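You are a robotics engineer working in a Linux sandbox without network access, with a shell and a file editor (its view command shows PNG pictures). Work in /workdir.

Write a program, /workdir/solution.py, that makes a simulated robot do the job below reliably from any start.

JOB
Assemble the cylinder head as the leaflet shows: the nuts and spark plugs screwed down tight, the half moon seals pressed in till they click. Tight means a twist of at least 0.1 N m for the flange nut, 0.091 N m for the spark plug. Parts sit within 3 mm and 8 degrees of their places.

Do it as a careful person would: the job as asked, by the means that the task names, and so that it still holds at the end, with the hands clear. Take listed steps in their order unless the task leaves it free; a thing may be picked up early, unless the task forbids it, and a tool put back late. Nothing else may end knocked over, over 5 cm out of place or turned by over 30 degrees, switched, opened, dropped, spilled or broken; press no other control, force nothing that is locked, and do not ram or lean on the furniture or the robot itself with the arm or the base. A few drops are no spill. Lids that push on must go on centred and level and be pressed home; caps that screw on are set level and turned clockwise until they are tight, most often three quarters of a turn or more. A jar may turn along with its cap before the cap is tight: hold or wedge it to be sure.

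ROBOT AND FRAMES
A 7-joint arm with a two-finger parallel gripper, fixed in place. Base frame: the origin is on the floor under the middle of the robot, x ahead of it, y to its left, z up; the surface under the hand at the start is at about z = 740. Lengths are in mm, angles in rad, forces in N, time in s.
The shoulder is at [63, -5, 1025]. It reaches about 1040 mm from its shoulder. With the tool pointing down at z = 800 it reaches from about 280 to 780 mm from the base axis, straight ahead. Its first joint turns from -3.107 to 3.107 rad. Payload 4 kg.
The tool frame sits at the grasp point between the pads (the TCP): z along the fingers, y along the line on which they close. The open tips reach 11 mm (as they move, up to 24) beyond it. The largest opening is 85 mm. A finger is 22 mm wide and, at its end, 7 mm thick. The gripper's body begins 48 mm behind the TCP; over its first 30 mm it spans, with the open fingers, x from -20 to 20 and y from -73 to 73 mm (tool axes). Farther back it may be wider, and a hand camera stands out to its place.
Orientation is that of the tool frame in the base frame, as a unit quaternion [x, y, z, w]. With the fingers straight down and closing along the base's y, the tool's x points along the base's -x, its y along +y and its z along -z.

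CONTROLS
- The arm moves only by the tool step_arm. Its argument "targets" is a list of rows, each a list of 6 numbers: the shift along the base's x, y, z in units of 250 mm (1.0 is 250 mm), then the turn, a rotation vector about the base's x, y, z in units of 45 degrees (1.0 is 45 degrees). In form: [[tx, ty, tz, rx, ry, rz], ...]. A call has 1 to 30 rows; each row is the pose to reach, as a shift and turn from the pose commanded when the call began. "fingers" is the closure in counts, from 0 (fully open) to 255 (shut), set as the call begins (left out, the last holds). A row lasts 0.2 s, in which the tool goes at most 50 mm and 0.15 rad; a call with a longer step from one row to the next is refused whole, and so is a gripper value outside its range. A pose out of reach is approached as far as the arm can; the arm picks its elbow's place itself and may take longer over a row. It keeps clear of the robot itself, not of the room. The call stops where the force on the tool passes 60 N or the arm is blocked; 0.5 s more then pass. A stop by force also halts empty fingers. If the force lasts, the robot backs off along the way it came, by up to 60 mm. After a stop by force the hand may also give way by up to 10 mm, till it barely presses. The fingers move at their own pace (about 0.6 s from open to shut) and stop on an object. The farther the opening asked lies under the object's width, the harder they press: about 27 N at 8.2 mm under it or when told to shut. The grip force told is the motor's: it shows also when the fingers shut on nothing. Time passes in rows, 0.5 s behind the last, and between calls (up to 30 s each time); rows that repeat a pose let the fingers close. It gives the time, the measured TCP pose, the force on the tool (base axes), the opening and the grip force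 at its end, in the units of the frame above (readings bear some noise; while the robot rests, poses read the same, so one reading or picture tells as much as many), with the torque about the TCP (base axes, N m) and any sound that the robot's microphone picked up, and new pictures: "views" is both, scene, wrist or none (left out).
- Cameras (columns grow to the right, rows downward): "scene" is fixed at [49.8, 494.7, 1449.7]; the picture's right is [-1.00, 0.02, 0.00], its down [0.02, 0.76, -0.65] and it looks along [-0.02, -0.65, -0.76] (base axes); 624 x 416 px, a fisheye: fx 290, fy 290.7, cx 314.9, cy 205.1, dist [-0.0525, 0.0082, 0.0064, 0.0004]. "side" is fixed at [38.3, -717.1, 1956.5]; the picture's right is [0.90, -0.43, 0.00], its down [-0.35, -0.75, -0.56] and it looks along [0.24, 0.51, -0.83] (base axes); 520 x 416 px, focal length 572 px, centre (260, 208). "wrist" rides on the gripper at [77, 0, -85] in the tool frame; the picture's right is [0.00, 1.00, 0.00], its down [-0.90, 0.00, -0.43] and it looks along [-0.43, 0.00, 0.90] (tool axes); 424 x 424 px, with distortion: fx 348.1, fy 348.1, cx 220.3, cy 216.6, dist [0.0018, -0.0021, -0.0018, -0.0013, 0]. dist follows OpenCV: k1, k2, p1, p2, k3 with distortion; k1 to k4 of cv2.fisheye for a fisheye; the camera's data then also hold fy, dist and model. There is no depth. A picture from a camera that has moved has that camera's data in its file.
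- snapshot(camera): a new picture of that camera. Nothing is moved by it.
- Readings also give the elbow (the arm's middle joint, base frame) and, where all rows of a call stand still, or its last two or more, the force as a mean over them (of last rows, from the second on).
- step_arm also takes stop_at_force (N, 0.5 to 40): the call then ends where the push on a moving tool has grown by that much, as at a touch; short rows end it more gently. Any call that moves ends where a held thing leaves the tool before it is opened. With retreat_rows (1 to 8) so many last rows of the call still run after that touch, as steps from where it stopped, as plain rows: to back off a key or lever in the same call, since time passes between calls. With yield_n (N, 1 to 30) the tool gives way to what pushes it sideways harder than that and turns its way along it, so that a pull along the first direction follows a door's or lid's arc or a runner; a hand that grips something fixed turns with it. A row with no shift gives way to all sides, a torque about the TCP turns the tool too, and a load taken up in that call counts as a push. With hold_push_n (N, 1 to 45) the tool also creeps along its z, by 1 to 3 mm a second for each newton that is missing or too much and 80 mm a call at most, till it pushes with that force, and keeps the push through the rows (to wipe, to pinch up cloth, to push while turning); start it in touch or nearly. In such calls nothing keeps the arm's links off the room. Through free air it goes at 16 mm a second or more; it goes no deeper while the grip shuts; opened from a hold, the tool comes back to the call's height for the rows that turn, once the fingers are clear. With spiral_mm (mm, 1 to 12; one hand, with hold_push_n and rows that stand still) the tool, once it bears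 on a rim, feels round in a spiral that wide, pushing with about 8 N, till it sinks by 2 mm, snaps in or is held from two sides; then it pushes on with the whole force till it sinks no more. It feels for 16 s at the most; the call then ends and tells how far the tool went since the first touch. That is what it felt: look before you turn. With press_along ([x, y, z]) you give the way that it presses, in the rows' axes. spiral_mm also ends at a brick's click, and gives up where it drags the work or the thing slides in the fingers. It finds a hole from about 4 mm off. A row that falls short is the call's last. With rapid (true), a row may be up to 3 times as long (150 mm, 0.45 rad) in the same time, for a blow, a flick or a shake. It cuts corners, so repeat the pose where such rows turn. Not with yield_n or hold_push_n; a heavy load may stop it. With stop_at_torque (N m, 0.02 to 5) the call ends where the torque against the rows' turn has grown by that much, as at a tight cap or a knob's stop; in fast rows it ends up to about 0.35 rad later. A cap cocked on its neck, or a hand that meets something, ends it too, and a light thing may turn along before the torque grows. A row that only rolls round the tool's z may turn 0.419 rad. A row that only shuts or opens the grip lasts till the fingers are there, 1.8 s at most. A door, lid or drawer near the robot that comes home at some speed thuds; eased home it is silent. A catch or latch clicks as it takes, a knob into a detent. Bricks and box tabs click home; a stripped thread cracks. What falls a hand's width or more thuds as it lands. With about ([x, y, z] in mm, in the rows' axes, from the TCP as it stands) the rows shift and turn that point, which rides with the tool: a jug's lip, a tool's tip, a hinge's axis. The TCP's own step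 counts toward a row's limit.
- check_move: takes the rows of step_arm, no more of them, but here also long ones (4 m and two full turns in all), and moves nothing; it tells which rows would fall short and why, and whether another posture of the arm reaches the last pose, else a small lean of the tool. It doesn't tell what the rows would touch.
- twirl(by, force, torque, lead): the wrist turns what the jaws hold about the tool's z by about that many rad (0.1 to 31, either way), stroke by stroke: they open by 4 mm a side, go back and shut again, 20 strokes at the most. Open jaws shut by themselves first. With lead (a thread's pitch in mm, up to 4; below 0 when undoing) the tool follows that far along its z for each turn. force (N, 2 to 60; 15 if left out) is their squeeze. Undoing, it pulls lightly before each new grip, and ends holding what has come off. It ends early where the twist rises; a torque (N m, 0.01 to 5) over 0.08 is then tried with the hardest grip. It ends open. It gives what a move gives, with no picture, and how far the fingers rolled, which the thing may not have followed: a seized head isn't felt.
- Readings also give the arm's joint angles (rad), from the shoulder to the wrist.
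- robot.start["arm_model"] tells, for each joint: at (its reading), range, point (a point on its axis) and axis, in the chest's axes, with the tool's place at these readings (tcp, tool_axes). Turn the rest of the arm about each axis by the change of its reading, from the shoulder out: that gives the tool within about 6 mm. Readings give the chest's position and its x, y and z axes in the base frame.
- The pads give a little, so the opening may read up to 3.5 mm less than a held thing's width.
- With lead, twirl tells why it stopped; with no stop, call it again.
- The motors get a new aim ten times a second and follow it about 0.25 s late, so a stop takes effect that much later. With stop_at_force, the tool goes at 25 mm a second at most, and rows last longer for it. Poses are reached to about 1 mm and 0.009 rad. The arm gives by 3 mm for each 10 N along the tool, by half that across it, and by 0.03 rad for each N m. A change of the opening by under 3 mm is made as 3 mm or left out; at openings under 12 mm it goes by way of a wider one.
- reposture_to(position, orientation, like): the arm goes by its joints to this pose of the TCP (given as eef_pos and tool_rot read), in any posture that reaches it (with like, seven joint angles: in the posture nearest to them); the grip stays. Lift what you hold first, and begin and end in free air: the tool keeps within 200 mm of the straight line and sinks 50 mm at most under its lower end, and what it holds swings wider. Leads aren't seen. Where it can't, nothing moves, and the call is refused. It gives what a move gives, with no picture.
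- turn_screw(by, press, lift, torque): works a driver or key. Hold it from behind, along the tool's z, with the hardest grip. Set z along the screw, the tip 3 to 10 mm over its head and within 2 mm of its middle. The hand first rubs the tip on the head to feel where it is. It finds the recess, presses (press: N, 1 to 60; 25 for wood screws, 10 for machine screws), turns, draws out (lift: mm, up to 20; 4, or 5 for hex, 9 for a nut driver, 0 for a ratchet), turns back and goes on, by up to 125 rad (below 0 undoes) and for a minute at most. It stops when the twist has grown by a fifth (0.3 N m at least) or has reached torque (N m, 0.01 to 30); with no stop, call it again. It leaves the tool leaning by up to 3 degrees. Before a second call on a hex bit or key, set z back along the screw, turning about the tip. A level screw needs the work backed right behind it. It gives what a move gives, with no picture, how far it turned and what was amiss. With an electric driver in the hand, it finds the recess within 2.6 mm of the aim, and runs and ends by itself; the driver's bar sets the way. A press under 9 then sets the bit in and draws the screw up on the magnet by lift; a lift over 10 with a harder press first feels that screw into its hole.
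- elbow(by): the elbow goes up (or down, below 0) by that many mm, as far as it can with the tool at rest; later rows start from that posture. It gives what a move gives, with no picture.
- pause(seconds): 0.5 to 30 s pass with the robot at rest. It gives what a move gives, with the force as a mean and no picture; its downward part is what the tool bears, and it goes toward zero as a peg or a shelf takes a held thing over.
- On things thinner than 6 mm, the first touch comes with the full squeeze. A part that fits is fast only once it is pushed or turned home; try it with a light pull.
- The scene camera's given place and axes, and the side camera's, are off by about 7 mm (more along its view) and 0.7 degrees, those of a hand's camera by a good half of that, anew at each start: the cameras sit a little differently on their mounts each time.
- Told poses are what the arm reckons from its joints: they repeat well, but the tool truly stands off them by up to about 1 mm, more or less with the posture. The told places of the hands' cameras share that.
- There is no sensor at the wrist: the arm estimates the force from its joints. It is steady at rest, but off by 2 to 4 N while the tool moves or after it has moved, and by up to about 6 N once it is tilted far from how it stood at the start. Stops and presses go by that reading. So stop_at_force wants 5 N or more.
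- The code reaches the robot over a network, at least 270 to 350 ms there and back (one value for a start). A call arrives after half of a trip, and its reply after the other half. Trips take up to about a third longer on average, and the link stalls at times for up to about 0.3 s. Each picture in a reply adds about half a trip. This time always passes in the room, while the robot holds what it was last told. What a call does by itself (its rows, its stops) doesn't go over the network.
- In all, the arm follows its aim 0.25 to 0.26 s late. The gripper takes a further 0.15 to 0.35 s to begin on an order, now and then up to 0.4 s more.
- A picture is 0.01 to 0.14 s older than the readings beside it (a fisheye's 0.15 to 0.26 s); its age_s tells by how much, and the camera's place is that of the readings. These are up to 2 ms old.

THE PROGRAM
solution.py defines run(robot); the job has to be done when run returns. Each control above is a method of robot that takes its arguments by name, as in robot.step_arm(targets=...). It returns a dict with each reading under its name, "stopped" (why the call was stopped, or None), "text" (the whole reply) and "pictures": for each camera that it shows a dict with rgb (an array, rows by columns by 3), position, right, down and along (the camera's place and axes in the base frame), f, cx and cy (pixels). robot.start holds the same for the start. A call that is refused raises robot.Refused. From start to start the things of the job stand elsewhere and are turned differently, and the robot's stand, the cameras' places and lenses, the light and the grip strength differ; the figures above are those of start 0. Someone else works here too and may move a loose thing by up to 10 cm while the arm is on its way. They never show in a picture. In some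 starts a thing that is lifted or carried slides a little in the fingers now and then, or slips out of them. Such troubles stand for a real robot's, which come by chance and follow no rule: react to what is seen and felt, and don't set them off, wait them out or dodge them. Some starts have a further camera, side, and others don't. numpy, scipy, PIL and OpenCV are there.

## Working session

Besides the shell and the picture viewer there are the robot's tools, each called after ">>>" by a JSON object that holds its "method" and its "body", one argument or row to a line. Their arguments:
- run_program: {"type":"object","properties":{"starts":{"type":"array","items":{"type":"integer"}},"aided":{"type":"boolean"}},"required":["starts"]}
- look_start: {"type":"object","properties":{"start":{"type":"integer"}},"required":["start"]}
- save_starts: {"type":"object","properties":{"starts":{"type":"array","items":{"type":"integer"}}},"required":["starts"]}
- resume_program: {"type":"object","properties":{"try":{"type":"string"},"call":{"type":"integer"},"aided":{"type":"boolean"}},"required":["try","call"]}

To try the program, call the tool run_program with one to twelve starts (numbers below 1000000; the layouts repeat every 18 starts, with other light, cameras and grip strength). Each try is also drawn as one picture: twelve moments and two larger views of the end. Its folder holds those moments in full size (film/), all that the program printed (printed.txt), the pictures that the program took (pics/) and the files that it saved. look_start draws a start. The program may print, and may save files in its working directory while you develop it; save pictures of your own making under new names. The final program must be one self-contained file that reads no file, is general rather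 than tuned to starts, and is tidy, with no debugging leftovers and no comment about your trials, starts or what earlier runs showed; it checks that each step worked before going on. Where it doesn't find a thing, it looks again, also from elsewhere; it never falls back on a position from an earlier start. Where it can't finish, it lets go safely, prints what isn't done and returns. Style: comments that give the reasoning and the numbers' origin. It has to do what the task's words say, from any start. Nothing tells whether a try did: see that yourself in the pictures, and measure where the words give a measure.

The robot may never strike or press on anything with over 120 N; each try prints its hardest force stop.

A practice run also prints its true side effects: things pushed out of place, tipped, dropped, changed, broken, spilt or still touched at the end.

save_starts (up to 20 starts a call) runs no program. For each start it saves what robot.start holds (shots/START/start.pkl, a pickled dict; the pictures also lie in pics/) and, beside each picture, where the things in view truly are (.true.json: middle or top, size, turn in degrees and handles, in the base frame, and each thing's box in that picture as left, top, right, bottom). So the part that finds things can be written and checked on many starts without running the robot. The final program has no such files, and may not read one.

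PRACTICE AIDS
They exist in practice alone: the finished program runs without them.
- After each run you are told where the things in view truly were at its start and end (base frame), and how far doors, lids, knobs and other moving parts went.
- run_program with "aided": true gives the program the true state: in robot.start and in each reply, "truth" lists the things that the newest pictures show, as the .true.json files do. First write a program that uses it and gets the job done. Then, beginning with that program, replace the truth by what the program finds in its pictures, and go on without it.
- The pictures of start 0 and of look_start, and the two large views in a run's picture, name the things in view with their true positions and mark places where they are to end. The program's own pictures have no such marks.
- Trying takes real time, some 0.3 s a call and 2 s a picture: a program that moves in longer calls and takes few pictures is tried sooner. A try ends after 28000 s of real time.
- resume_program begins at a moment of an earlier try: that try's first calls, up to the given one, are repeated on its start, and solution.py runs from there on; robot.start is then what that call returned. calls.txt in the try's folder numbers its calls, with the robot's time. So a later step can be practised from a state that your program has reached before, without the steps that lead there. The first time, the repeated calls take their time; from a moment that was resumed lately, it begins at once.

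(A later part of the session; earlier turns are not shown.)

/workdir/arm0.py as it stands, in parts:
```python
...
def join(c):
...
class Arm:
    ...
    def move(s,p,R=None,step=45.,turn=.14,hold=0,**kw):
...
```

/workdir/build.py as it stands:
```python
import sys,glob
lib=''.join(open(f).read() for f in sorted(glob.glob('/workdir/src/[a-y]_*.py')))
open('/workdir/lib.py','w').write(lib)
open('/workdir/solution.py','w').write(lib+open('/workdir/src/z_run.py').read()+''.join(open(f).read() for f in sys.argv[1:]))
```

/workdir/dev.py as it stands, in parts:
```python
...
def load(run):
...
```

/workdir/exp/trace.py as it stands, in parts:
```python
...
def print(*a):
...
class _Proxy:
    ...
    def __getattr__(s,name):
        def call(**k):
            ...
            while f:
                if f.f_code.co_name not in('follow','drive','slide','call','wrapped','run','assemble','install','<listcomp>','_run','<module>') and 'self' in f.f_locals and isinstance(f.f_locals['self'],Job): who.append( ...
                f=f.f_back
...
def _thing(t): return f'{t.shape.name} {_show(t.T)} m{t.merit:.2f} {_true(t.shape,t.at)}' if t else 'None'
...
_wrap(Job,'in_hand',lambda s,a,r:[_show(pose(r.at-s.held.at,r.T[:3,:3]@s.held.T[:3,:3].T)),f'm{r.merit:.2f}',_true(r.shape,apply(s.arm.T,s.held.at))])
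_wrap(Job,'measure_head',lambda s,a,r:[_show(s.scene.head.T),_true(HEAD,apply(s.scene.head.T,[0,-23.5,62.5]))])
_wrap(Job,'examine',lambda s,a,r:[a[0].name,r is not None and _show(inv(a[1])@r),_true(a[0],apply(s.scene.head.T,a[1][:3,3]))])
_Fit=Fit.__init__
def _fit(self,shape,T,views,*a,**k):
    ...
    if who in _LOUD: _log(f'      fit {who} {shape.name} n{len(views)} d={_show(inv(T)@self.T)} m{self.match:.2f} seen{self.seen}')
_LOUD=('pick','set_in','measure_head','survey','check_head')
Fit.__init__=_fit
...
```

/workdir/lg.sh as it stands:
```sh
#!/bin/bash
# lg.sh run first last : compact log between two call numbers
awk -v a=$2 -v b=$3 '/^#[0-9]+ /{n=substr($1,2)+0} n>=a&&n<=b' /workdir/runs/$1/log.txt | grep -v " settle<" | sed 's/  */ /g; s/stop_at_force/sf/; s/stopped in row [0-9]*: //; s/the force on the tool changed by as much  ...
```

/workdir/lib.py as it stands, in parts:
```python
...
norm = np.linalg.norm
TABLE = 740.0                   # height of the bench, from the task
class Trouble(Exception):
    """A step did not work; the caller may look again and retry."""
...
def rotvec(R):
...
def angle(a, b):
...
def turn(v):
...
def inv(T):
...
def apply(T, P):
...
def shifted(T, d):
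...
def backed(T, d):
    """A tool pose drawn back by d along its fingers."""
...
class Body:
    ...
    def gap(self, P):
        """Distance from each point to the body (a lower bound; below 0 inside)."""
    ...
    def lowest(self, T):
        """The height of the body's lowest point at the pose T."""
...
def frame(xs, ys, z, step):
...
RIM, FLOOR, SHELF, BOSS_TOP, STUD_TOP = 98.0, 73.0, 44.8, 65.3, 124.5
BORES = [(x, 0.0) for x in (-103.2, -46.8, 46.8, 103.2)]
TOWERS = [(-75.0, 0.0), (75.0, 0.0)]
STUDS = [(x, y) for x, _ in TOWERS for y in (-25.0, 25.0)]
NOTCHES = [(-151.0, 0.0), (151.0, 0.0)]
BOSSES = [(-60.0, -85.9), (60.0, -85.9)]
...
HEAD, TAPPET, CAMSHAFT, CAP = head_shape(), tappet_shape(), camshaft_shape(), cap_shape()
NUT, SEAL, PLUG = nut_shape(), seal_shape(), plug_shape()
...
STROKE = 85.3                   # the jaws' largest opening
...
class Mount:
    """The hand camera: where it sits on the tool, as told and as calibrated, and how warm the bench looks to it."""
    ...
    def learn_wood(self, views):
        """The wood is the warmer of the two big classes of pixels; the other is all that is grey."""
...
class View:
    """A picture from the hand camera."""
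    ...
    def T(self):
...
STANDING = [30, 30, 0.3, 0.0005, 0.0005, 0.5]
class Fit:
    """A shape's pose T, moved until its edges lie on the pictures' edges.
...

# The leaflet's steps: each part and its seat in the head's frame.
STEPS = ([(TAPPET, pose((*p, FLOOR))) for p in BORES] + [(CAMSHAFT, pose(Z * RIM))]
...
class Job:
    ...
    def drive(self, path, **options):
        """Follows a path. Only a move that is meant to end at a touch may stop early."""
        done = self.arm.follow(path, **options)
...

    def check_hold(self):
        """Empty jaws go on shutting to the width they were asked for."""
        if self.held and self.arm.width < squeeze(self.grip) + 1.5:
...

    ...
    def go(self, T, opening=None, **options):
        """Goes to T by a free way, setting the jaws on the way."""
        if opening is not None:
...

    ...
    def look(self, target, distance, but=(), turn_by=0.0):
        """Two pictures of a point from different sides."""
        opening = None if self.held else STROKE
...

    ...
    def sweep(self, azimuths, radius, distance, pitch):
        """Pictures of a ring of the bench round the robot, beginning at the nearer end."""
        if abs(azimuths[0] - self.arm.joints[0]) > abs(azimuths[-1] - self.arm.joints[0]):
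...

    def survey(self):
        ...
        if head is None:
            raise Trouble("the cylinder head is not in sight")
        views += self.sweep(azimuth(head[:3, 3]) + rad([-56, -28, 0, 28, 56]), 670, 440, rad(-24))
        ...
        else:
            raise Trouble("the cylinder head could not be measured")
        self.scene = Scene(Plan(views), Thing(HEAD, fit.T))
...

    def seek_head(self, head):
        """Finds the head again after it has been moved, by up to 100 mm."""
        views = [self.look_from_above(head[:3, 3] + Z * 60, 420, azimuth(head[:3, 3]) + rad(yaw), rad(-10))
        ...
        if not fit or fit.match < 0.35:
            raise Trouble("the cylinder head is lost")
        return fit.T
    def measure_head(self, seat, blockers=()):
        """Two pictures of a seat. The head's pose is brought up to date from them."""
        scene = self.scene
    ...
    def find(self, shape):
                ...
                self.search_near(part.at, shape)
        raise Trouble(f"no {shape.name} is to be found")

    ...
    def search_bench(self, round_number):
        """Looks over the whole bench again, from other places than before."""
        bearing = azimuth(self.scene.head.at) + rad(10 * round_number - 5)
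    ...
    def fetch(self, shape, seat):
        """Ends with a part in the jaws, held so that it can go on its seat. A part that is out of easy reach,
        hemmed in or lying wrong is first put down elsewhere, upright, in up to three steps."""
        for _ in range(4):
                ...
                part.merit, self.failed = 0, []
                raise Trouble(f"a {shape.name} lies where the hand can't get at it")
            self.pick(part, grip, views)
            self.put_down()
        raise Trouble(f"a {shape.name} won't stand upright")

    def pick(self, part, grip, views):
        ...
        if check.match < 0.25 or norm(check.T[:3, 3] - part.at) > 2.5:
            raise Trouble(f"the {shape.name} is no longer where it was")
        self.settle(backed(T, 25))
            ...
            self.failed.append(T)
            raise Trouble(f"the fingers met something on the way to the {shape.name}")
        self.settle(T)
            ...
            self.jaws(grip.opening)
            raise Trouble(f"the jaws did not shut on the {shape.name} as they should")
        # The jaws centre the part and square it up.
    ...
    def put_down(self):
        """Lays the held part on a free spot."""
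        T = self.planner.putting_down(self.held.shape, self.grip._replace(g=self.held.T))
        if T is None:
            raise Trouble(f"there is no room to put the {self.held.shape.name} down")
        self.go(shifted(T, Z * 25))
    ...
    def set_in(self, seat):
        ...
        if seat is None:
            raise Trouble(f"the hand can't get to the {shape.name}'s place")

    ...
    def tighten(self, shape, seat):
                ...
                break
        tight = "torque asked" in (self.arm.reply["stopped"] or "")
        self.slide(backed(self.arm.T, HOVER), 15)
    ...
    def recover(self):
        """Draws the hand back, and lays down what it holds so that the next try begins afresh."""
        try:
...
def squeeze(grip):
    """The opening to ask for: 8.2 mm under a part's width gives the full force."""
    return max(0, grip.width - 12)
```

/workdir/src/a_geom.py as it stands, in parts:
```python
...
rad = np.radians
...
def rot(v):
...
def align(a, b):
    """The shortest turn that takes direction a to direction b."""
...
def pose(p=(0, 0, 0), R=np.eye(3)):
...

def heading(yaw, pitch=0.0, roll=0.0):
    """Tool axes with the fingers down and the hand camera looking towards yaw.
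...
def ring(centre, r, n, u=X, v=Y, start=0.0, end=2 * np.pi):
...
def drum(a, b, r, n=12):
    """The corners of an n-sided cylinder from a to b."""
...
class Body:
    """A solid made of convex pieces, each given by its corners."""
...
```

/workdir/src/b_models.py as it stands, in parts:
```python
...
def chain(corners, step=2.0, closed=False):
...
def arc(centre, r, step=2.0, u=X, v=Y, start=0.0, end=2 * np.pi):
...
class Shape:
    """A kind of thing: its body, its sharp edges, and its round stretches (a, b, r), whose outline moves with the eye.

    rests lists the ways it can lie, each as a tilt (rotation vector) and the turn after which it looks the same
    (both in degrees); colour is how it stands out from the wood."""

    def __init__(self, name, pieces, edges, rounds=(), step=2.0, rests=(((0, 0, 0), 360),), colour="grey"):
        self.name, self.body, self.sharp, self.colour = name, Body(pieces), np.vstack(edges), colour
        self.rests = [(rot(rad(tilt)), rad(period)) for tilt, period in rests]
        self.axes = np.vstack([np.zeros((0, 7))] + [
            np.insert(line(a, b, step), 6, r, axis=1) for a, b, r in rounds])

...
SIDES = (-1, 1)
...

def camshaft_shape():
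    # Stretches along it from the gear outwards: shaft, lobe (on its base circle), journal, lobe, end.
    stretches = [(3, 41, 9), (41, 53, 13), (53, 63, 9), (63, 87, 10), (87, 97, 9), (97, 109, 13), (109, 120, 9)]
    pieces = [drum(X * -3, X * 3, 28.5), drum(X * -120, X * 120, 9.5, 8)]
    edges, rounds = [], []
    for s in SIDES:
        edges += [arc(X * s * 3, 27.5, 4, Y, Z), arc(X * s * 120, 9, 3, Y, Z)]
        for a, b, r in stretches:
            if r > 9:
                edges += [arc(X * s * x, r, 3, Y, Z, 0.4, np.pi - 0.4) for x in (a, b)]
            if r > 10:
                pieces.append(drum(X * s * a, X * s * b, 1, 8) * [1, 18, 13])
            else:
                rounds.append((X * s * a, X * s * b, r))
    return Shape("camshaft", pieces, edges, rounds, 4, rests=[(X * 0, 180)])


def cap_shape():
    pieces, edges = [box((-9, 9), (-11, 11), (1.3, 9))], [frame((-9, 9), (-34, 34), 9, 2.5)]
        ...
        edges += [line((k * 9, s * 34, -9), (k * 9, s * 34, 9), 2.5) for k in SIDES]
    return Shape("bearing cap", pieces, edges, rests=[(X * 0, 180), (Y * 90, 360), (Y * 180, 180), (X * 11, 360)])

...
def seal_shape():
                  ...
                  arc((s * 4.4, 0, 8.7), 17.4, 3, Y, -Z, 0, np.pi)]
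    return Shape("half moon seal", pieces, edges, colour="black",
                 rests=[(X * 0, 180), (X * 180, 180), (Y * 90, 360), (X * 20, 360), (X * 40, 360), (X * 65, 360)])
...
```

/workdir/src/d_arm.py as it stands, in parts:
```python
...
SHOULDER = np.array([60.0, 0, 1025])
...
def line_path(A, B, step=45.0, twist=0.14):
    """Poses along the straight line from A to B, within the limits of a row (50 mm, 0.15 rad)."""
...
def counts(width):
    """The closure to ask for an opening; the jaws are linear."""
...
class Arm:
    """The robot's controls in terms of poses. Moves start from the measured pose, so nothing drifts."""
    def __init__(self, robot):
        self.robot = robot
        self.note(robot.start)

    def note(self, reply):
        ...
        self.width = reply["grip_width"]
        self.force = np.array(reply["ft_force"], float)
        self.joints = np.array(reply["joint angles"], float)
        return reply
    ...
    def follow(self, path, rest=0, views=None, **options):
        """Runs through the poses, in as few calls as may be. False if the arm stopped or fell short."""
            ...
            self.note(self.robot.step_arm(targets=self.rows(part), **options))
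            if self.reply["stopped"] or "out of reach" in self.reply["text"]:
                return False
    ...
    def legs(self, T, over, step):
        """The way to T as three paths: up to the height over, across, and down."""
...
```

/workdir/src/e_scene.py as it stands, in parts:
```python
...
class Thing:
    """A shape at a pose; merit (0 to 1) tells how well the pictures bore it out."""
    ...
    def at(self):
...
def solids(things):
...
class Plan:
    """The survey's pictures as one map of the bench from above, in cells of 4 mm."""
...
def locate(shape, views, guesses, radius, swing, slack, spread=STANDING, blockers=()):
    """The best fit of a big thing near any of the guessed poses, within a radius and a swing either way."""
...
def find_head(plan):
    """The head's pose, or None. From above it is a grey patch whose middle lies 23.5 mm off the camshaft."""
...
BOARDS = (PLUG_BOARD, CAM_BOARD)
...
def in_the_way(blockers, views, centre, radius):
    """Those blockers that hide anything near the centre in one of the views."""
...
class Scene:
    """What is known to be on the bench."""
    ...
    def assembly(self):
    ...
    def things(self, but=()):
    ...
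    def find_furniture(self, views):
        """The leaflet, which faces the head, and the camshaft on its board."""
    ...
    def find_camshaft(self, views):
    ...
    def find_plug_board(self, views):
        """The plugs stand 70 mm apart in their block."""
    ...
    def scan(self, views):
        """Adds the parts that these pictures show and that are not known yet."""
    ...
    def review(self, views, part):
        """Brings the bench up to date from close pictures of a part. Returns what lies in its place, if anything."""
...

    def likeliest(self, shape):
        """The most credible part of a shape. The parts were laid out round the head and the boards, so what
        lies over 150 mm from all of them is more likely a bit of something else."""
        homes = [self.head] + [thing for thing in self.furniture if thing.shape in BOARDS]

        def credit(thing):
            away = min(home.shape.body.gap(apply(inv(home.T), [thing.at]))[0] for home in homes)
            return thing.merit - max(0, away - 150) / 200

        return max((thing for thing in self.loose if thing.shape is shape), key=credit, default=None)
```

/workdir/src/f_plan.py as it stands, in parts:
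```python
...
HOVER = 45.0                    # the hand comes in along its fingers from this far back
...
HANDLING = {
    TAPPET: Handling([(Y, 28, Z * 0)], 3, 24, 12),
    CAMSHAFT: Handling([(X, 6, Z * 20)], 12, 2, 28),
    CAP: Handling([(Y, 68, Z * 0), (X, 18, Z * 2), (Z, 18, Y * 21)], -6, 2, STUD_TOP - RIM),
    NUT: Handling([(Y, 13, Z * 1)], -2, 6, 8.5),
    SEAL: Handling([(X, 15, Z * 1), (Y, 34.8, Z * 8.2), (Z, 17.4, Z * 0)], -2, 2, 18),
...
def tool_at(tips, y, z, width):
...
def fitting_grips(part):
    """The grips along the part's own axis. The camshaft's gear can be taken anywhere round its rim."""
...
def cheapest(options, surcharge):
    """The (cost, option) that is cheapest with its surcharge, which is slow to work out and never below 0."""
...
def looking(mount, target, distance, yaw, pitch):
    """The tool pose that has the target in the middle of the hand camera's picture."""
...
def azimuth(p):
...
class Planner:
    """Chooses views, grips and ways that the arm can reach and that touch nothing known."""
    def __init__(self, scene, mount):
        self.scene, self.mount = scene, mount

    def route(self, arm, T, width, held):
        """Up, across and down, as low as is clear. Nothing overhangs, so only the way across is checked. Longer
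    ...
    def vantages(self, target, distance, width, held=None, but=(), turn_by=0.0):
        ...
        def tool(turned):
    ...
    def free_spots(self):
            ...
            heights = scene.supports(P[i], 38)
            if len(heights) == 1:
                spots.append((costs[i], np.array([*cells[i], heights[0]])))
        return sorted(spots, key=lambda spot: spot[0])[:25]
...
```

View /workdir/tmp/a.png

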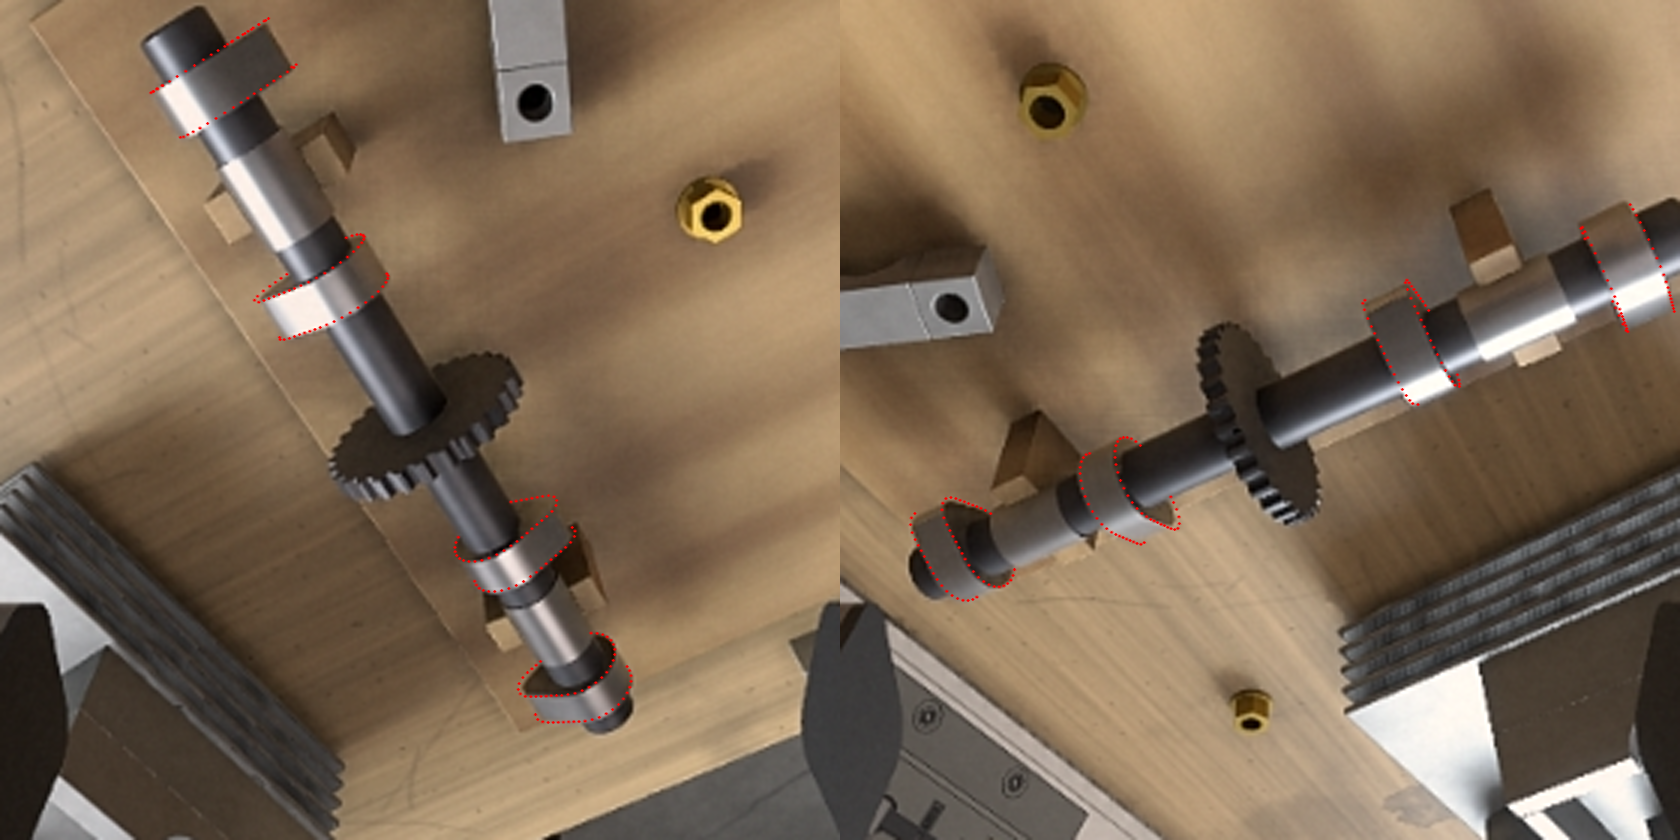

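```bash
cd /workdir && cp -r src src_v1 && python - <<'E'
import re
def sub(f,a,b,n=1):
    s=open(f).read(); assert s.count(a)>=1,(f,a); open(f,'w').write(s.replace(a,b) if n==0 else s.replace(a,b,n))
# --- camshaft with lobes
s=open('src/b_models.py').read()
i,j=s.index('def camshaft_shape'),s.index('def cap_shape')
s=s[:i]+'''def camshaft_shape():
    def lobe(x, nose):      # a base circle of 13 mm and a nose of 5 mm, 14 mm apart; their tangents meet them at 0.96 rad
        return np.vstack([ring(X * x, 13, 12, nose, Z, 0.96, 2 * np.pi - 0.96), ring(X * x + 14 * nose, 5, 5, nose, Z, -0.96, 0.96)])

    pieces, edges, rounds = [drum(X * -3, X * 3, 28.5), drum(X * -120, X * 120, 9.3, 8)], [], []
    for s in SIDES:
        edges += [arc(X * s * x, r, 4, Y, Z) for x, r in ((3, 27.5), (63, 10), (87, 10), (120, 9))]
        rounds += [(X * s * a, X * s * b, r) for a, b, r in ((3, 41, 9), (53, 63, 9), (63, 87, 10), (87, 97, 9), (109, 120, 9))]
        for ends, nose in (((41, 53), Y * s), ((97, 109), -Y * s)):
            faces = [lobe(s * x, nose) for x in ends]
            pieces.append(np.vstack(faces))
            edges += [chain(face, 4, True) for face in faces]
    return Shape("camshaft", pieces, edges, rounds, 4, spindle=(X, 0))


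'''+s[j:]
open('src/b_models.py','w').write(s)
sub('src/b_models.py','''    rests lists the ways it can lie, each as a tilt (rotation vector) and the turn after which it looks the same
    (both in degrees); colour is how it stands out from the wood."""

    def __init__(self, name, pieces, edges, rounds=(), step=2.0, rests=(((0, 0, 0), 360),), colour="grey"):
        self.name, self.body, self.sharp, self.colour = name, Body(pieces), np.vstack(edges), colour
        self.rests = [(rot(rad(tilt)), rad(period)) for tilt, period in rests]
''','''    rests lists the ways it can lie, each as a tilt (rotation vector) and the turn after which it looks the same
    (both in degrees); spindle is the axis about which it is roundest and the number of turns about it that
    look unlike at a glance; colour is how it stands out from the wood."""

    def __init__(self, name, pieces, edges, rounds=(), step=2.0, rests=(), spindle=(Z, 1), colour="grey"):
        self.name, self.body, self.sharp, self.colour = name, Body(pieces), np.vstack(edges), colour
        self.rests, self.spindle = [(rot(rad(tilt)), rad(period)) for tilt, period in rests], spindle
''')
sub('src/b_models.py','spindle=(X, 0)','spindle=(X, 1)')
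sub('src/b_models.py','(X * 11, 360)])','(X * 11, 360)],\n                 spindle=(Y, 16))')
sub('src/b_models.py','edges, colour="black",','edges, colour="black", spindle=(X, 18),')
sub('src/a_geom.py','''def heading(''','''def levelled(T, z):
    """T stood upright at the height z."""
    return pose((*T[:2, 3], z), align(T[:3, 2], Z) @ T[:3, :3])


def heading(''')
sub('src/d_arm.py','''        self.robot = robot
        self.note(robot.start)
''','''        self.robot, self.heard = robot, ""
        self.note(robot.start)
''')
sub('src/d_arm.py','''        self.force = np.array(reply["ft_force"], float)
''','''        self.stopped = reply.get("stopped") or ""
        self.heard += str(reply.get("heard") or "")
''')
sub('src/d_arm.py','if self.reply["stopped"] or','if self.stopped or')
E
python - <<'E'
import pickle,glob
for f in sorted(glob.glob('/workdir/runs/011_start0/v*.pkl')):
    r=pickle.load(open(f,'rb'))
    if 'heard' in r['text']: print(list(r.keys())); print(repr(r.get('heard')), r['stopped']); break
E
grep -h -o "heard: [a-z ,]*" runs/011_start*/log.txt | sort | uniq -c; grep -B12 -A6 -m1 "heard: snap" runs/011_start0/log.txt | grep "^#" | cut -c1-200
```

```text
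['stopped', 'text', 'clock', 'eef_pos', 'tool_rot', 'ft_force', 'ft_torque', 'grip_width', 'gripper_force', 'joint angles', 'elbow', "joints allow a turn about the tool's z of", 'chest position', 'chest axes', 'heard', 'stopped in row 12', 'truth', 'pictures', 'tag', 'n', 'mount', 'wood', 'held', 'things']
'thud' stopped in row 12: the held thing left the tool; the commanded pose is now the measured one
      6 heard: snap
      1 heard: thud stopped in row 
#304 1433s pick<fetch 3  [  57.4 -223.    37.2] F [ 0.1 -0.5 -4. ] w 14.3 
#305 1438s go<set_in 19  [-151.6   -0.5  129.8] F [ 0.   0.2 -0.7] w 14.3 PIC
#306 1440s settle<set_in 2  [-150.8   -0.7  109.7] F [-1.5 -0.4 -0.8] w 14.3 
#307 1441s settle<set_in 2  [-150.8   -0.7  109.8] F [-1.4 -0.4 -0.9] w 14.3 
#308 1442s settle<set_in 2  [-150.8   -2.   109.6] F [-1.4  0.2 -1.3] w 14.3 
#309 1444s set_in 8 {'stop_at_force': 6} [-150.5   -0.5   88.9] F [ 0.5 -0.3 -1. ] w 15.0  stopped in row 8: the force on the tool changed by as much as was asked
#310 1446s set_in 2 {'stop_at_force': 15} [-150.5   -0.4   88.7] F [2.3 0.5 6.4] w 15.0 
#311 1447s jaws<release 1 {'fingers': 180} [-150.5   -0.3   89.2] F [-0.3 -0.3 -1.5] w 24.8  mean force: [0.29, -0.13, -1.35]
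#312 1449s release 3  [-151.9   -0.9  131.2] F [ 0.7  0.1 -3.1] w 24.8 
#313 1450s go<press 2 {'fingers': 255} [-150.9   -0.3  117.4] F [ 0.7 -0.7 -2.3] w 0.0 
#314 1454s press 16 {'stop_at_force': 32} [-150.7   -0.3   97.1] F [ 4.   4.2 27.7] w 0.0  heard: snap
#315 1456s press 4  [-151.3    1.1  132. ] F [-0.1 -0.4 -3.4] w 0.0 
#316 1458s go<look<measure_head 6 {'fingers': 0} [-166.9  -22.3  225.2] F [ 0.9 -0.9 -3.2] w 85.3 PIC
#317 1462s go<look<measure_head 13 {'fingers': 0} [-109.5  -31.6  216.1] F [-0.6  0.5 -2. ] w 85.3 PIC
```

```bash
cd /workdir && cat > src/g_job.py <<'E'
# ---------------------------------------------------------------- the job

# The leaflet's steps: each part and its seat in the head's frame.
STEPS = ([(TAPPET, pose((*p, FLOOR))) for p in BORES] + [(CAMSHAFT, pose(Z * RIM))]
         + [(CAP, pose((*p, RIM + 9))) for p in TOWERS] + [(NUT, pose((*p, RIM + 23.5))) for p in STUDS]
         + [(SEAL, pose((*p, RIM - 8.7))) for p in NOTCHES] + [(PLUG, pose((*p, BOSS_TOP + 21.5))) for p in BOSSES])
TIGHT = {NUT: 0.1, PLUG: 0.091}     # N m, from the task
LEAD = 1.25                         # the pitch of both threads
TRIES = 12                          # for each part
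HIGH = TABLE + 320                  # the hand clears all that stands on the bench; the leaflet is 266 mm tall
STILL = [[0.0] * 6]


def squeeze(grip):
    """The opening to ask for: 8.2 mm under a part's width gives the full force."""
    return max(0, grip.width - 12)


def misfit(T, seat):
    """How far a part at T is off its seat: sideways, upwards, and its tilt."""
    return norm(T[:2, 3] - seat[:2, 3]), T[2, 3] - seat[2, 3], angle(T[:3, 2], Z)


class Job:
    def __init__(self, robot):
        self.robot, self.arm = robot, Arm(robot)
        self.mount = Mount(self.arm.T, robot.start["pictures"]["wrist"])
        self.scene = self.planner = None
        self.portraits = []                 # pictures of the head from all sides, to tell later what is new on it
        self.held = self.grip = None        # the part in the jaws (in the tool frame) and how it was gripped
        self.as_seen = None                 # where the camera last saw that part, in the tool frame
        self.lost = None                    # a part that has gone astray, where it last was
        self.failed = []                    # tool poses in which a grip went wrong

    # ------------------------------------------------------------ moving and looking

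    def drive(self, path, **options):
        """Follows a path. Only a move that is meant to end at a touch may stop early."""
        done = self.arm.follow(path, **options)
        self.check_hold()
        if not done and "stop_at_force" not in options:
            raise Trouble(f"the arm stopped: {self.arm.stopped or 'out of reach'}")

    def check_hold(self):
        """Empty jaws go on shutting to the width they were asked for."""
        if self.held and (self.arm.width < squeeze(self.grip) + 1.5 or "left the tool" in self.arm.stopped):
            self.lost, self.held = Thing(self.held.shape, self.arm.T @ self.held.T), None
            raise Trouble(f"the {self.lost.shape.name} slipped out of the jaws")

    def slide(self, T, step=25.0, **options):
        self.drive(line_path(self.arm.T, T, step), **options)

    def feel(self, start, end, force, step=4.0):
        """Goes slowly along the line from start to end, till something pushes back with the force."""
        self.drive(line_path(start, end, step), stop_at_force=force)

    def go(self, T, opening=None, **options):
        """Goes to T by a free way, setting the jaws on the way."""
        if opening is not None:
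            options["fingers"] = counts(opening)
        self.drive(self.planner.route(self.arm, T, max(self.arm.width, opening or 0), self.held), **options)

    def jaws(self, width, **options):
        self.arm.note(self.robot.step_arm(targets=STILL, fingers=counts(width), **options))

    def picture(self):
        """The picture that came with the last move."""
        return View(self.arm.reply["pictures"]["wrist"], self.arm.T, self.arm.width, self.mount)

    def look(self, target, distance, but=(), turn_by=0.0):
        """Two pictures of a point from different sides."""
        opening = None if self.held else STROKE
        poses = self.planner.vantages(target, distance, opening or self.arm.width, self.held, but, turn_by)
        views = []
        for T in sorted(poses, key=lambda T: norm(rotvec(inv(self.arm.T) @ T))):
            self.go(T, opening, views="wrist")
            views.append(self.picture())
        return views

    def look_from_above(self, T, over=HIGH):
        """A picture from T, which is reached at a height where no map of the bench is needed."""
        options = {} if self.held else {"fingers": 0}
        self.drive([P for leg in self.arm.legs(T, over, 44) for P in leg], rest=1, views="wrist", **options)
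        return self.picture()

    def sweep(self, azimuths, radius, distance, pitch):
        """Pictures of a ring of the bench round the robot, beginning at the nearer end."""
        if abs(azimuths[0] - self.arm.joints[0]) > abs(azimuths[-1] - self.arm.joints[0]):
            azimuths = azimuths[::-1]
        centre = np.array([*SHOULDER[:2], TABLE])
        return [self.look_from_above(looking(self.mount, centre + radius * rot(Z * a)[:, 0], distance, a + np.pi, pitch))
                for a in azimuths]

    def portray(self, head):
        """Four pictures of the head from different places and sides."""
        bearing = azimuth(head[:3, 3])
        left = np.sign(head[:3, 0] @ rot(Z * bearing)[:, 1])
        return [self.look_from_above(looking(self.mount, apply(head, (x * left, -20, 85)), 290, bearing + rad(180 + yaw),
                                             rad(pitch)), 0)
                for x, yaw, pitch in ((60, 100, 0), (70, 0, -18), (-70, 0, 8), (-60, -100, 0))]

    def survey(self):
        """Maps the bench from a near ring of pictures and a far ring round the head. The head's portraits also
        tell how the camera truly sits on the hand."""
        views = self.sweep(rad([90, 54, 18, -18, -54, -90]), 370, 450, rad(-10))
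        self.mount.learn_wood(views)
        head = find_head(Plan(views))
        if head is None:
            views += self.sweep(rad([-70, -42, -14, 14, 42, 70]), 600, 440, rad(-20))
            head = find_head(Plan(views))
        if head is None:
            raise Trouble("the cylinder head is not in sight")
        views += self.sweep(azimuth(head[:3, 3]) + rad([-56, -28, 0, 28, 56]), 670, 440, rad(-24))
        for _ in range(3):
            self.portraits = self.portray(head)
            fit = Fit(HEAD, levelled(head, TABLE), self.portraits, STANDING, (10, 7, 5, 3, 2, 2, 2), calibrate=True)
            if fit.match > 0.5:
                break
            self.mount.T = self.mount.told
            head = self.seek_head(head)
        else:
            raise Trouble("the cylinder head could not be measured")
        self.scene = Scene(Plan(views), Thing(HEAD, fit.T))
        self.planner = Planner(self.scene, self.mount)
        self.scene.find_furniture(views)
        self.scene.scan(views + self.portraits)
        self.scene.find_plug_board(views + self.portraits)

    def seek_head(self, head):
        """Finds the head again after it has been moved, by up to 100 mm."""
        views = [self.look_from_above(looking(self.mount, head[:3, 3] + Z * 60, 420, azimuth(head[:3, 3]) + rad(yaw), rad(-10)))
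                 for yaw in (130, 230)]
        fit = locate(HEAD, views, [levelled(head, TABLE)], 130, 0.8, 4)
        if not fit or fit.match < 0.35:
            raise Trouble("the cylinder head is lost")
        return fit.T

    def fit_head(self, views, hidden):
        """The head in these pictures, which the fitted parts and the hidden solids partly cover."""
        return Fit(HEAD, levelled(self.scene.head.T, TABLE), views, STANDING, (10, 6, 4, 2, 2),
                   solids(self.scene.assembly()[1:]) + hidden)

    def measure_head(self, shape, seat):
        """Two pictures of a seat. The head's pose is brought up to date from them."""
        head = self.scene.head
        for attempt in range(3):
            views = self.look(apply(head.T, seat[:3, 3] + Z * 15), 240, turn_by=rad(10 * attempt))
            fit = self.fit_head(views, [(shape.body, head.T @ seat)])
            if fit.match > 0.45:
                head.T = fit.T
                return views
            head.T = self.seek_head(head.T)
        raise Trouble("the cylinder head could not be measured")

    # ------------------------------------------------------------ finding a part

    def find(self, shape):
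        """A part of this shape, measured from close by."""
        scene, searches = self.scene, 0
        for _ in range(12):
            if self.lost:
                self.search_near(self.lost)
            part = scene.likeliest(shape)
            if searches < 2 and (part is None or scene.credit(part) < 0.35):
                self.search_bench(shape, searches)
                searches += 1
                continue
            if part is None:
                break
            found = scene.review(self.look(part.at, 170 + shape.body.radius, [part]), part)
            if found and found.shape is shape:
                return found
            if not found and scene.credit(part) > 0.35:
                self.lost = part
        raise Trouble(f"no {shape.name} is to be found")

    def search_near(self, lost):
        """Looks for a part that has been moved or has fallen: round its last place, and then on the head.
        What turns up is taken next, since it may lie in the way."""
        scene, self.lost = self.scene, None
        views = self.look(np.array([*lost.at[:2], TABLE + 10]), 340, turn_by=rad(15))
        found = scene.seek(lost.shape, views) or self.search_head(lost.shape)
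        if found:
            found.merit += 1

    def search_head(self, shape):
        """Takes the head's portraits again and marks the place where something new lies on it or beside it."""
        scene = self.scene
        views = self.portray(scene.head.T)
        return scene.seek(shape, views) or scene.mark_change(shape, self.portraits, views)

    def search_bench(self, shape, round_number):
        """Looks over the whole bench again, from other places than before."""
        bearing = azimuth(self.scene.head.at) + rad(10 * round_number - 5)
        views = (self.sweep(bearing + rad([-60, -30, 0, 30, 60]), 360, 400, rad(-20 + 15 * round_number))
                 + self.sweep(bearing + rad([-48, -24, 0, 24, 48]), 620, 400, rad(-15 - 20 * round_number)))
        if not self.scene.seek(shape, views):
            self.search_head(shape)

    # ------------------------------------------------------------ getting a part

    def fetch(self, shape, seat):
        """Ends with a part in the jaws, held so that it can go on its seat. A part that is out of easy reach,
        hemmed in or lying wrong is first put down elsewhere, upright, in up to three steps."""
        def usable(grip):
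            return not any(norm(grip.T[:3, 3] - T[:3, 3]) < 8 and norm(rotvec(inv(T) @ grip.T)) < 0.3 for T in self.failed)

        for _ in range(4):
            part = self.find(shape)
            grip = self.planner.direct(part, seat, usable)
            if grip:
                return self.pick(part, grip)
            grip = self.planner.restaging(part, usable)
            if not grip:
                part.merit, self.failed = 0.36, []
                raise Trouble(f"a {shape.name} lies where the hand can't get at it")
            self.pick(part, grip)
            self.put_down()
        raise Trouble(f"a {shape.name} won't stand upright")

    def reach_for(self, part, grip):
        """Brings the open jaws round a part, after a last look that it is still there."""
        shape, T = part.shape, grip.T
        self.go(backed(T, HOVER), grip.opening, views="wrist")
        view = self.picture()
        blockers = in_the_way(solids(self.scene.things([part])), [view], part.at, shape.body.radius)
        check = Fit(shape, part.T, [view], [3, 3, 0.3, 0.01, 0.01, 0.1], (6, 4, 2, 2), blockers)
        if check.seen > 25 and (check.match < 0.22 or norm(check.T[:3, 3] - part.at) > 3):
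            raise Trouble(f"the {shape.name} is no longer where it was")
        self.feel(backed(T, HOVER), T, 8, 5)
        if norm(self.arm.T[:3, 3] - T[:3, 3]) > 2.5:
            self.failed.append(T)
            raise Trouble(f"the fingers met something on the way to the {shape.name}")

    def pick(self, part, grip):
        shape = part.shape
        self.reach_for(part, grip)
        self.jaws(squeeze(grip), views="wrist")
        # The pads give by up to 3.5 mm; a nut may be caught by its flange or its corners.
        if not max(grip.width - 4.5, squeeze(grip) + 1.5) < self.arm.width < grip.width + (4.5 if shape is NUT else 2):
            self.failed.append(grip.T)
            self.jaws(grip.opening)
            raise Trouble(f"the jaws did not shut on the {shape.name} as they should")
        # The jaws centre the part and square it up; across them it stays where the arm met it.
        short = apply(inv(self.arm.T), grip.T[:3, 3]) * [1, 0, 1]
        self.held, self.grip = Thing(shape, shifted(grip.g, short)), grip
        self.scene.loose.remove(part)
        self.as_seen = self.in_hand(self.held.T, [0]).T
        self.slide(shifted(self.arm.T, Z * 30), 10)

    def in_hand(self, g, drops):
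        """Where the camera sees the held part in the tool frame; it is sought at g and so many mm lower."""
        view = self.picture()
        across = 0.25 if view.tool[2, 2] < -0.99 else 2         # a part slides the way its weight pulls
        fits = [Fit(self.held.shape, shifted(view.tool @ g, -Z * drop), [view], [across, 0.3, 4, 0.01, 0.03, 0.01],
                    (6, 4, 2, 2), axes=view.tool[:3, :3]) for drop in drops]
        best = max(fits, key=lambda fit: fit.match + 0.03 * (fit is fits[0]))
        return Thing(self.held.shape, inv(view.tool) @ best.T, best.match)

    def allow_for_sliding(self):
        """Compares the held part with how it was last seen; that way the model's own errors drop out."""
        seen = self.in_hand(self.as_seen, [0, 3, 6])
        slide = (seen.at - self.as_seen[:3, 3]) * [1, 0, 1]
        if seen.merit > 0.3 and norm(slide) > 0.9:
            self.held.T, self.as_seen = shifted(self.held.T, slide), seen.T

    def put_down(self):
        """Lays the held part on a free spot."""
        for _ in range(3):
            T = self.planner.putting_down(self.held.shape, self.grip._replace(g=self.held.T))
            if T is None:
                break
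            self.go(shifted(T, Z * 25))
            self.feel(shifted(T, Z * 25), shifted(T, -Z * 0.5), 7)
            part = Thing(self.held.shape, self.arm.T @ self.held.T, 2)
            if self.arm.T[2, 3] < T[2, 3] + 8:
                self.release()
                return self.scene.loose.append(part)
            self.planner.taken.append(part.at)      # something lies there that was not seen
        raise Trouble(f"there is no room to put the {self.held.shape.name} down")

    def release(self):
        self.held = None
        self.jaws(self.grip.opening)
        self.slide(backed(self.arm.T, HOVER), 15)

    # ------------------------------------------------------------ fitting a part

    def carry_to(self, seat):
        """Brings the held part over its seat, clear of the studs, and checks there that the head has not been
        moved and whether the part has slid. Returns the tool pose that has the part on its seat."""
        shape, head = self.held.shape, self.scene.head
        for _ in range(3):
            _, turned = self.planner.placing(shape, seat, self.grip)
            if turned is None:
                raise Trouble(f"the hand can't get to the {shape.name}'s place")
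            rise = STUD_TOP + 20 - shape.body.lowest(seat)
            self.go(shifted(head.T @ turned @ inv(self.held.T), Z * rise), views="wrist")
            self.allow_for_sliding()
            view = self.picture()
            check = self.fit_head([view], [(shape.body, view.tool @ self.held.T)])
            if check.match > 0.35 and norm(apply(check.T, seat[:3, 3]) - apply(head.T, seat[:3, 3])) < 2.5:
                return head.T @ turned @ inv(self.held.T)
            self.measure_head(shape, seat)
        raise Trouble("the cylinder head could not be measured")

    def set_in(self, seat):
        """Lowers the held part on to its seat, or on to the start of its thread."""
        shape = self.held.shape
        entry = HANDLING[shape].entry
        # The arm gives by 2 mm under the force of a touch, so the way ends that much below where it is to stop.
        goal, caught = {NUT: (entry - 3, entry + 2.5), PLUG: (2, entry - 3), SEAL: (-3, 8),
                        CAMSHAFT: (-3, 4)}.get(shape, (-2.5, entry - 5))
        for _ in range(3):
            T = self.carry_to(seat)
            start = shifted(T, Z * (entry + 8))
            self.slide(start, 15, rest=1)
            self.feel(start, shifted(T, Z * goal), 9 if shape is CAMSHAFT else 6, 3)
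            if shape in (TAPPET, CAP, PLUG) and self.arm.T[2, 3] > T[2, 3] + caught:
                self.arm.note(self.robot.step_arm(targets=STILL * 3, hold_push_n=10, spiral_mm=3, press_along=[0, 0, -1]))
                self.check_hold()
            if shape is SEAL and self.arm.T[2, 3] < T[2, 3] + entry - 4:
                self.feel(self.arm.T, shifted(T, Z * goal), 15, 2)     # wedged in, it stays when it is let go
            if self.arm.T[2, 3] < T[2, 3] + caught:
                return
            self.slide(shifted(self.arm.T, Z * (entry + 15)), 10)
            self.measure_head(shape, seat)
        raise Trouble(f"the {shape.name} won't go into its place")

    def screw_down(self, shape, seat, found):
        """Turns a nut or a plug till the twist rises; True if it did. found is its pose in the head's frame if it
        has been let go. The first try asks for half as much again as the task, for the doubt in the arm's
        reading; a later one for a quarter more, in case the pads slipped on the plug's ceramic."""
        head = self.scene.head
        if self.held and self.grip.g[2, 2] > -0.99:     # a leaning hand can't turn it; it stands in its hole meanwhile
            self.release()
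            return False
        if self.held:
            g, self.held = self.held.T, None
        else:
            part = Thing(shape, head.T @ levelled(pose((*seat[:2, 3], 0), found[:3, :3]), max(found[2, 3], seat[2, 3])))
            _, self.grip = cheapest([(grip.cost, grip) for grip in fitting_grips(part)],
                                    lambda grip: self.planner.effort(grip.T, grip))
            if not self.grip:
                raise Trouble(f"the hand can't get at the {shape.name}")
            self.reach_for(part, self.grip)
            g = self.grip.g
        while True:
            # The hand follows the thread whether the part does or not, so it is let go 3 mm past the seat at most.
            left = (self.arm.T @ g)[2, 3] - (head.T @ seat)[2, 3] + 3
            self.arm.note(self.robot.twirl(by=float(np.clip(2 * np.pi * left / LEAD, 3, 31)), lead=LEAD,
                                           torque=TIGHT[shape] * (1.5 if found is None else 1.25)))
            sunk = left - ((self.arm.T @ g)[2, 3] - (head.T @ seat)[2, 3] + 3)
            if self.arm.stopped or left - sunk < 1 or sunk < 0.5:
                break
            if g[2, 3] > self.grip.g[2, 3] + 1:         # it had slid in the jaws; now that it is on, take it deeper
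                self.feel(self.arm.T, backed(self.arm.T, self.grip.g[2, 3] - g[2, 3]), 6, 2)
                g = self.grip.g
        tight = "torque asked" in self.arm.stopped
        self.slide(backed(self.arm.T, HOVER), 15)
        return tight

    def press_home(self, seat):
        """Presses a seal in with the shut fingers; True if it has clicked. It takes up to 30 N, and the arm
        gives by 11 mm under the 38 N that are allowed here."""
        if self.held:
            self.release()
        H = self.scene.head.T
        T = min((tool_at(apply(H @ seat, Z * 8.7), side * H[:3, 0], -Z, 0) for side in SIDES), key=strain)
        self.go(backed(T, 20), 0)
        self.feel(backed(T, 20), backed(T, -15), 38, 2)
        self.slide(backed(T, HOVER), 15)
        return "snap" in self.arm.heard or "click" in self.arm.heard

    def examine(self, shape, seat):
        """The pose (in the head's frame) of the part that is on or over a seat, or None if there is none."""
        scene = self.scene
        views = self.measure_head(shape, seat)
        blockers = solids(scene.assembly())
        spread = [1, 1, 4, 0.03, 0.03, 0.2 if shape in TIGHT else 0.02]
        fits = [Fit(shape, scene.head.T @ shifted(seat, Z * rise) @ turn(Z * yaw), views, spread, (4, 3, 2, 2), blockers)
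                for rise in (0, 3, 6, 9) for yaw in (rad([0, 15, 30, 45]) if shape in TIGHT else [0])]
        fit = max(fits, key=lambda fit: fit.match - 0.01 * abs(fit.T[2, 3] - TABLE - seat[2, 3]))
        return inv(scene.head.T) @ fit.T if fit.match > 0.25 else None

    def install(self, shape, seat):
        """Fits one part and checks it. After a mishap it goes on from wherever the part turns out to be."""
        scene = self.scene
        placed, firm, found = False, False, None
        for _ in range(TRIES):
            try:
                if not placed:
                    if not self.held:
                        self.fetch(shape, seat)
                    self.arm.heard = ""
                    self.set_in(seat)
                    placed, firm, found = True, False, None
                if shape is SEAL and not firm:
                    firm = self.press_home(seat)
                elif shape in TIGHT and not firm and (self.held or found is not None):
                    firm = self.screw_down(shape, seat, found)
                elif self.held:
                    firm = True
                    self.release()
                found = self.examine(shape, seat)
                if found is None:
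                    placed, self.lost = False, Thing(shape, scene.head.T @ seat)
                    raise Trouble(f"the {shape.name} has left its place")
                # The task allows 3 mm and 8 degrees; the pictures are good to about 1 mm and 2 degrees.
                aside, above, tilt = misfit(found, seat)
                if firm and np.hypot(aside, above) < 2.2 and tilt < rad(6):
                    return scene.fitted.append((shape, seat))
                firm = False
                if shape not in (NUT, PLUG, SEAL) or aside > 3 or tilt > rad(12):
                    placed = False
                    scene.loose.append(Thing(shape, scene.head.T @ found, 2))
                print(f"The {shape.name} is not home yet.")
            except (Trouble, self.robot.Refused) as trouble:
                print(f"Trying again: {trouble}.")
                self.recover()
        raise Trouble(f"the {shape.name} could not be fitted")

    def recover(self):
        """Draws the hand back, and lays down what it holds so that the next try begins afresh."""
        try:
            if self.held:
                self.slide(shifted(self.arm.T, Z * 30), 10)
                self.put_down()
            else:
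                self.slide(backed(self.arm.T, 30), 15)
        except (Trouble, self.robot.Refused) as trouble:
            print(f"Trying again: {trouble}.")

    def assemble(self):
        self.survey()
        for shape, seat in STEPS:
            self.install(shape, seat)

    def withdraw(self):
        """Takes the hand up and clear. A part that is still held is lowered till it bears, and let go."""
        if self.held:
            self.arm.follow(line_path(self.arm.T, shifted(self.arm.T, Z * (TABLE - self.arm.T[2, 3])), 5), stop_at_force=7)
            self.jaws(self.grip.opening)
        self.arm.follow(self.arm.legs(self.arm.T, HIGH, 30)[0] or [self.arm.T])

    def left_to_do(self):
        done = len(self.scene.fitted) if self.scene else 0
        names = collections.Counter(shape.name for shape, _ in STEPS[done:])
        return ", ".join(f"{count} x {name}" for name, count in names.items())


E
cat > src/z_run.py <<'E'
def run(robot):
    job = Job(robot)
    try:
        job.assemble()
        print("The cylinder head is assembled.")
    except (Trouble, robot.Refused) as trouble:
        print(f"Not finished: {trouble}. Still to fit: {job.left_to_do()}.")
    finally:
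        job.withdraw()
E
python - <<'E'
def sub(f,a,b):
    s=open(f).read(); assert s.count(a)==1,(f,a,s.count(a)); open(f,'w').write(s.replace(a,b))
f='src/e_scene.py'
sub(f,'''    def likeliest(self, shape):
        """The most credible part of a shape. The parts were laid out round the head and the boards, so what
        lies over 150 mm from all of them is more likely a bit of something else."""
        homes = [self.head] + [thing for thing in self.furniture if thing.shape in BOARDS]

        def credit(thing):
            away = min(home.shape.body.gap(apply(inv(home.T), [thing.at]))[0] for home in homes)
            return thing.merit - max(0, away - 150) / 200

        return max((thing for thing in self.loose if thing.shape is shape), key=credit, default=None)
''','''    def credit(self, thing):
        """How credible a part is. The parts are laid out round the head and the boards, so what lies over
        150 mm from all of them is more likely a bit of something else."""
        homes = [self.head] + [thing for thing in self.furniture if thing.shape in BOARDS]
        away = min(home.shape.body.gap(apply(inv(home.T), [thing.at]))[0] for home in homes)
        return thing.merit - max(0, away - 150) / 200

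    def likeliest(self, shape):
        return max((thing for thing in self.loose if thing.shape is shape), key=self.credit, default=None)

    def seek(self, shape, views):
        """Adds all that is new in these pictures, and returns a credible new part of that shape, or None."""
        new = [self.find_camshaft(views)] if shape is CAMSHAFT else []
        new = [thing for thing in new + self.scan(views) if thing and thing.shape is shape and self.credit(thing) > 0.35]
        return max(new, key=self.credit, default=None)

    def mark_change(self, shape, then, now):
        return None
''')
f='src/f_plan.py'
sub(f,'''        self.scene, self.mount = scene, mount
''','''        self.scene, self.mount = scene, mount
        self.taken = []             # places that turned out not to be free
''')
sub(f,'''            if len(heights) == 1:
''','''            if len(heights) == 1 and all(norm(cells[i] - p[:2]) > 60 for p in self.taken):
''')
f='exp/trace.py'
sub(f,"apply(s.scene.head.T,[0,-23.5,62.5]))])","apply(s.scene.head.T,[0,-23.5,62.5]))])\n_wrap(Scene,'seek',lambda s,a,r:[_thing(r)])\n_wrap(Scene,'mark_change',lambda s,a,r:[_thing(r)])")
sub(f,"_LOUD=('pick','set_in','measure_head','survey','check_head')","_LOUD=('reach_for','fit_head','survey')")
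sub(f,"not in('follow','drive','slide',","not in('follow','drive','feel','slide',")
E
cat > exp/drop.py <<'E'
# ---- development: let go of parts on purpose, to practise the recovery
import random as _r
DROP=dict(p=0.5,head=0.5,kinds=None,most=1)
_carry=Job.carry_to; _D={}
def _carry_drop(self,seat):
    sh=self.held.shape; key=(sh.name,tuple(seat[:3,3].round()))
    if 'seed' not in _D: _D['seed']=1; _r.seed(int(self.scene.head.at[0]*1000))
    if _D.get(key,0)<DROP['most'] and (DROP['kinds'] is None or sh.name in DROP['kinds']):
        _D[key]=_D.get(key,0)+1
        if _r.random()<(1 if sh is CAMSHAFT else DROP['p']):
            _,turned=self.planner.placing(sh,seat,self.grip)
            T=shifted(self.scene.head.T@turned@inv(self.held.T),Z*(STUD_TOP+20-sh.body.lowest(seat)))
            path=self.planner.route(self.arm,T,self.arm.width,self.held)
            on=[HEAD.body.gap(apply(inv(self.scene.head.T),[[*(P@self.held.T)[:2,3],TABLE+20]]))[0]<0 for P in path]
            want=_r.random()<DROP['head']
            ks=[k for k in range(1,len(path)-3) if on[k]==want and (want or k<16)] or [1]
            k=_r.choice(ks)
            self.drive(path[:k]); held=self.held; self.held=None
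            self.arm.follow(path[k:k+3],fingers=counts(self.grip.opening+10))
            self.lost=Thing(sh,self.arm.T@held.T)
            raise Trouble(f"DROPPED {sh.name} {'over head' if want else ''} from {self.lost.at.round()}")
    return _carry(self,seat)
Job.carry_to=_carry_drop
E
python build.py exp/trace.py && python -c "import solution" && sed -i 's/grep -v " settle<" | //' lg.sh
```

```text
(no output)
```

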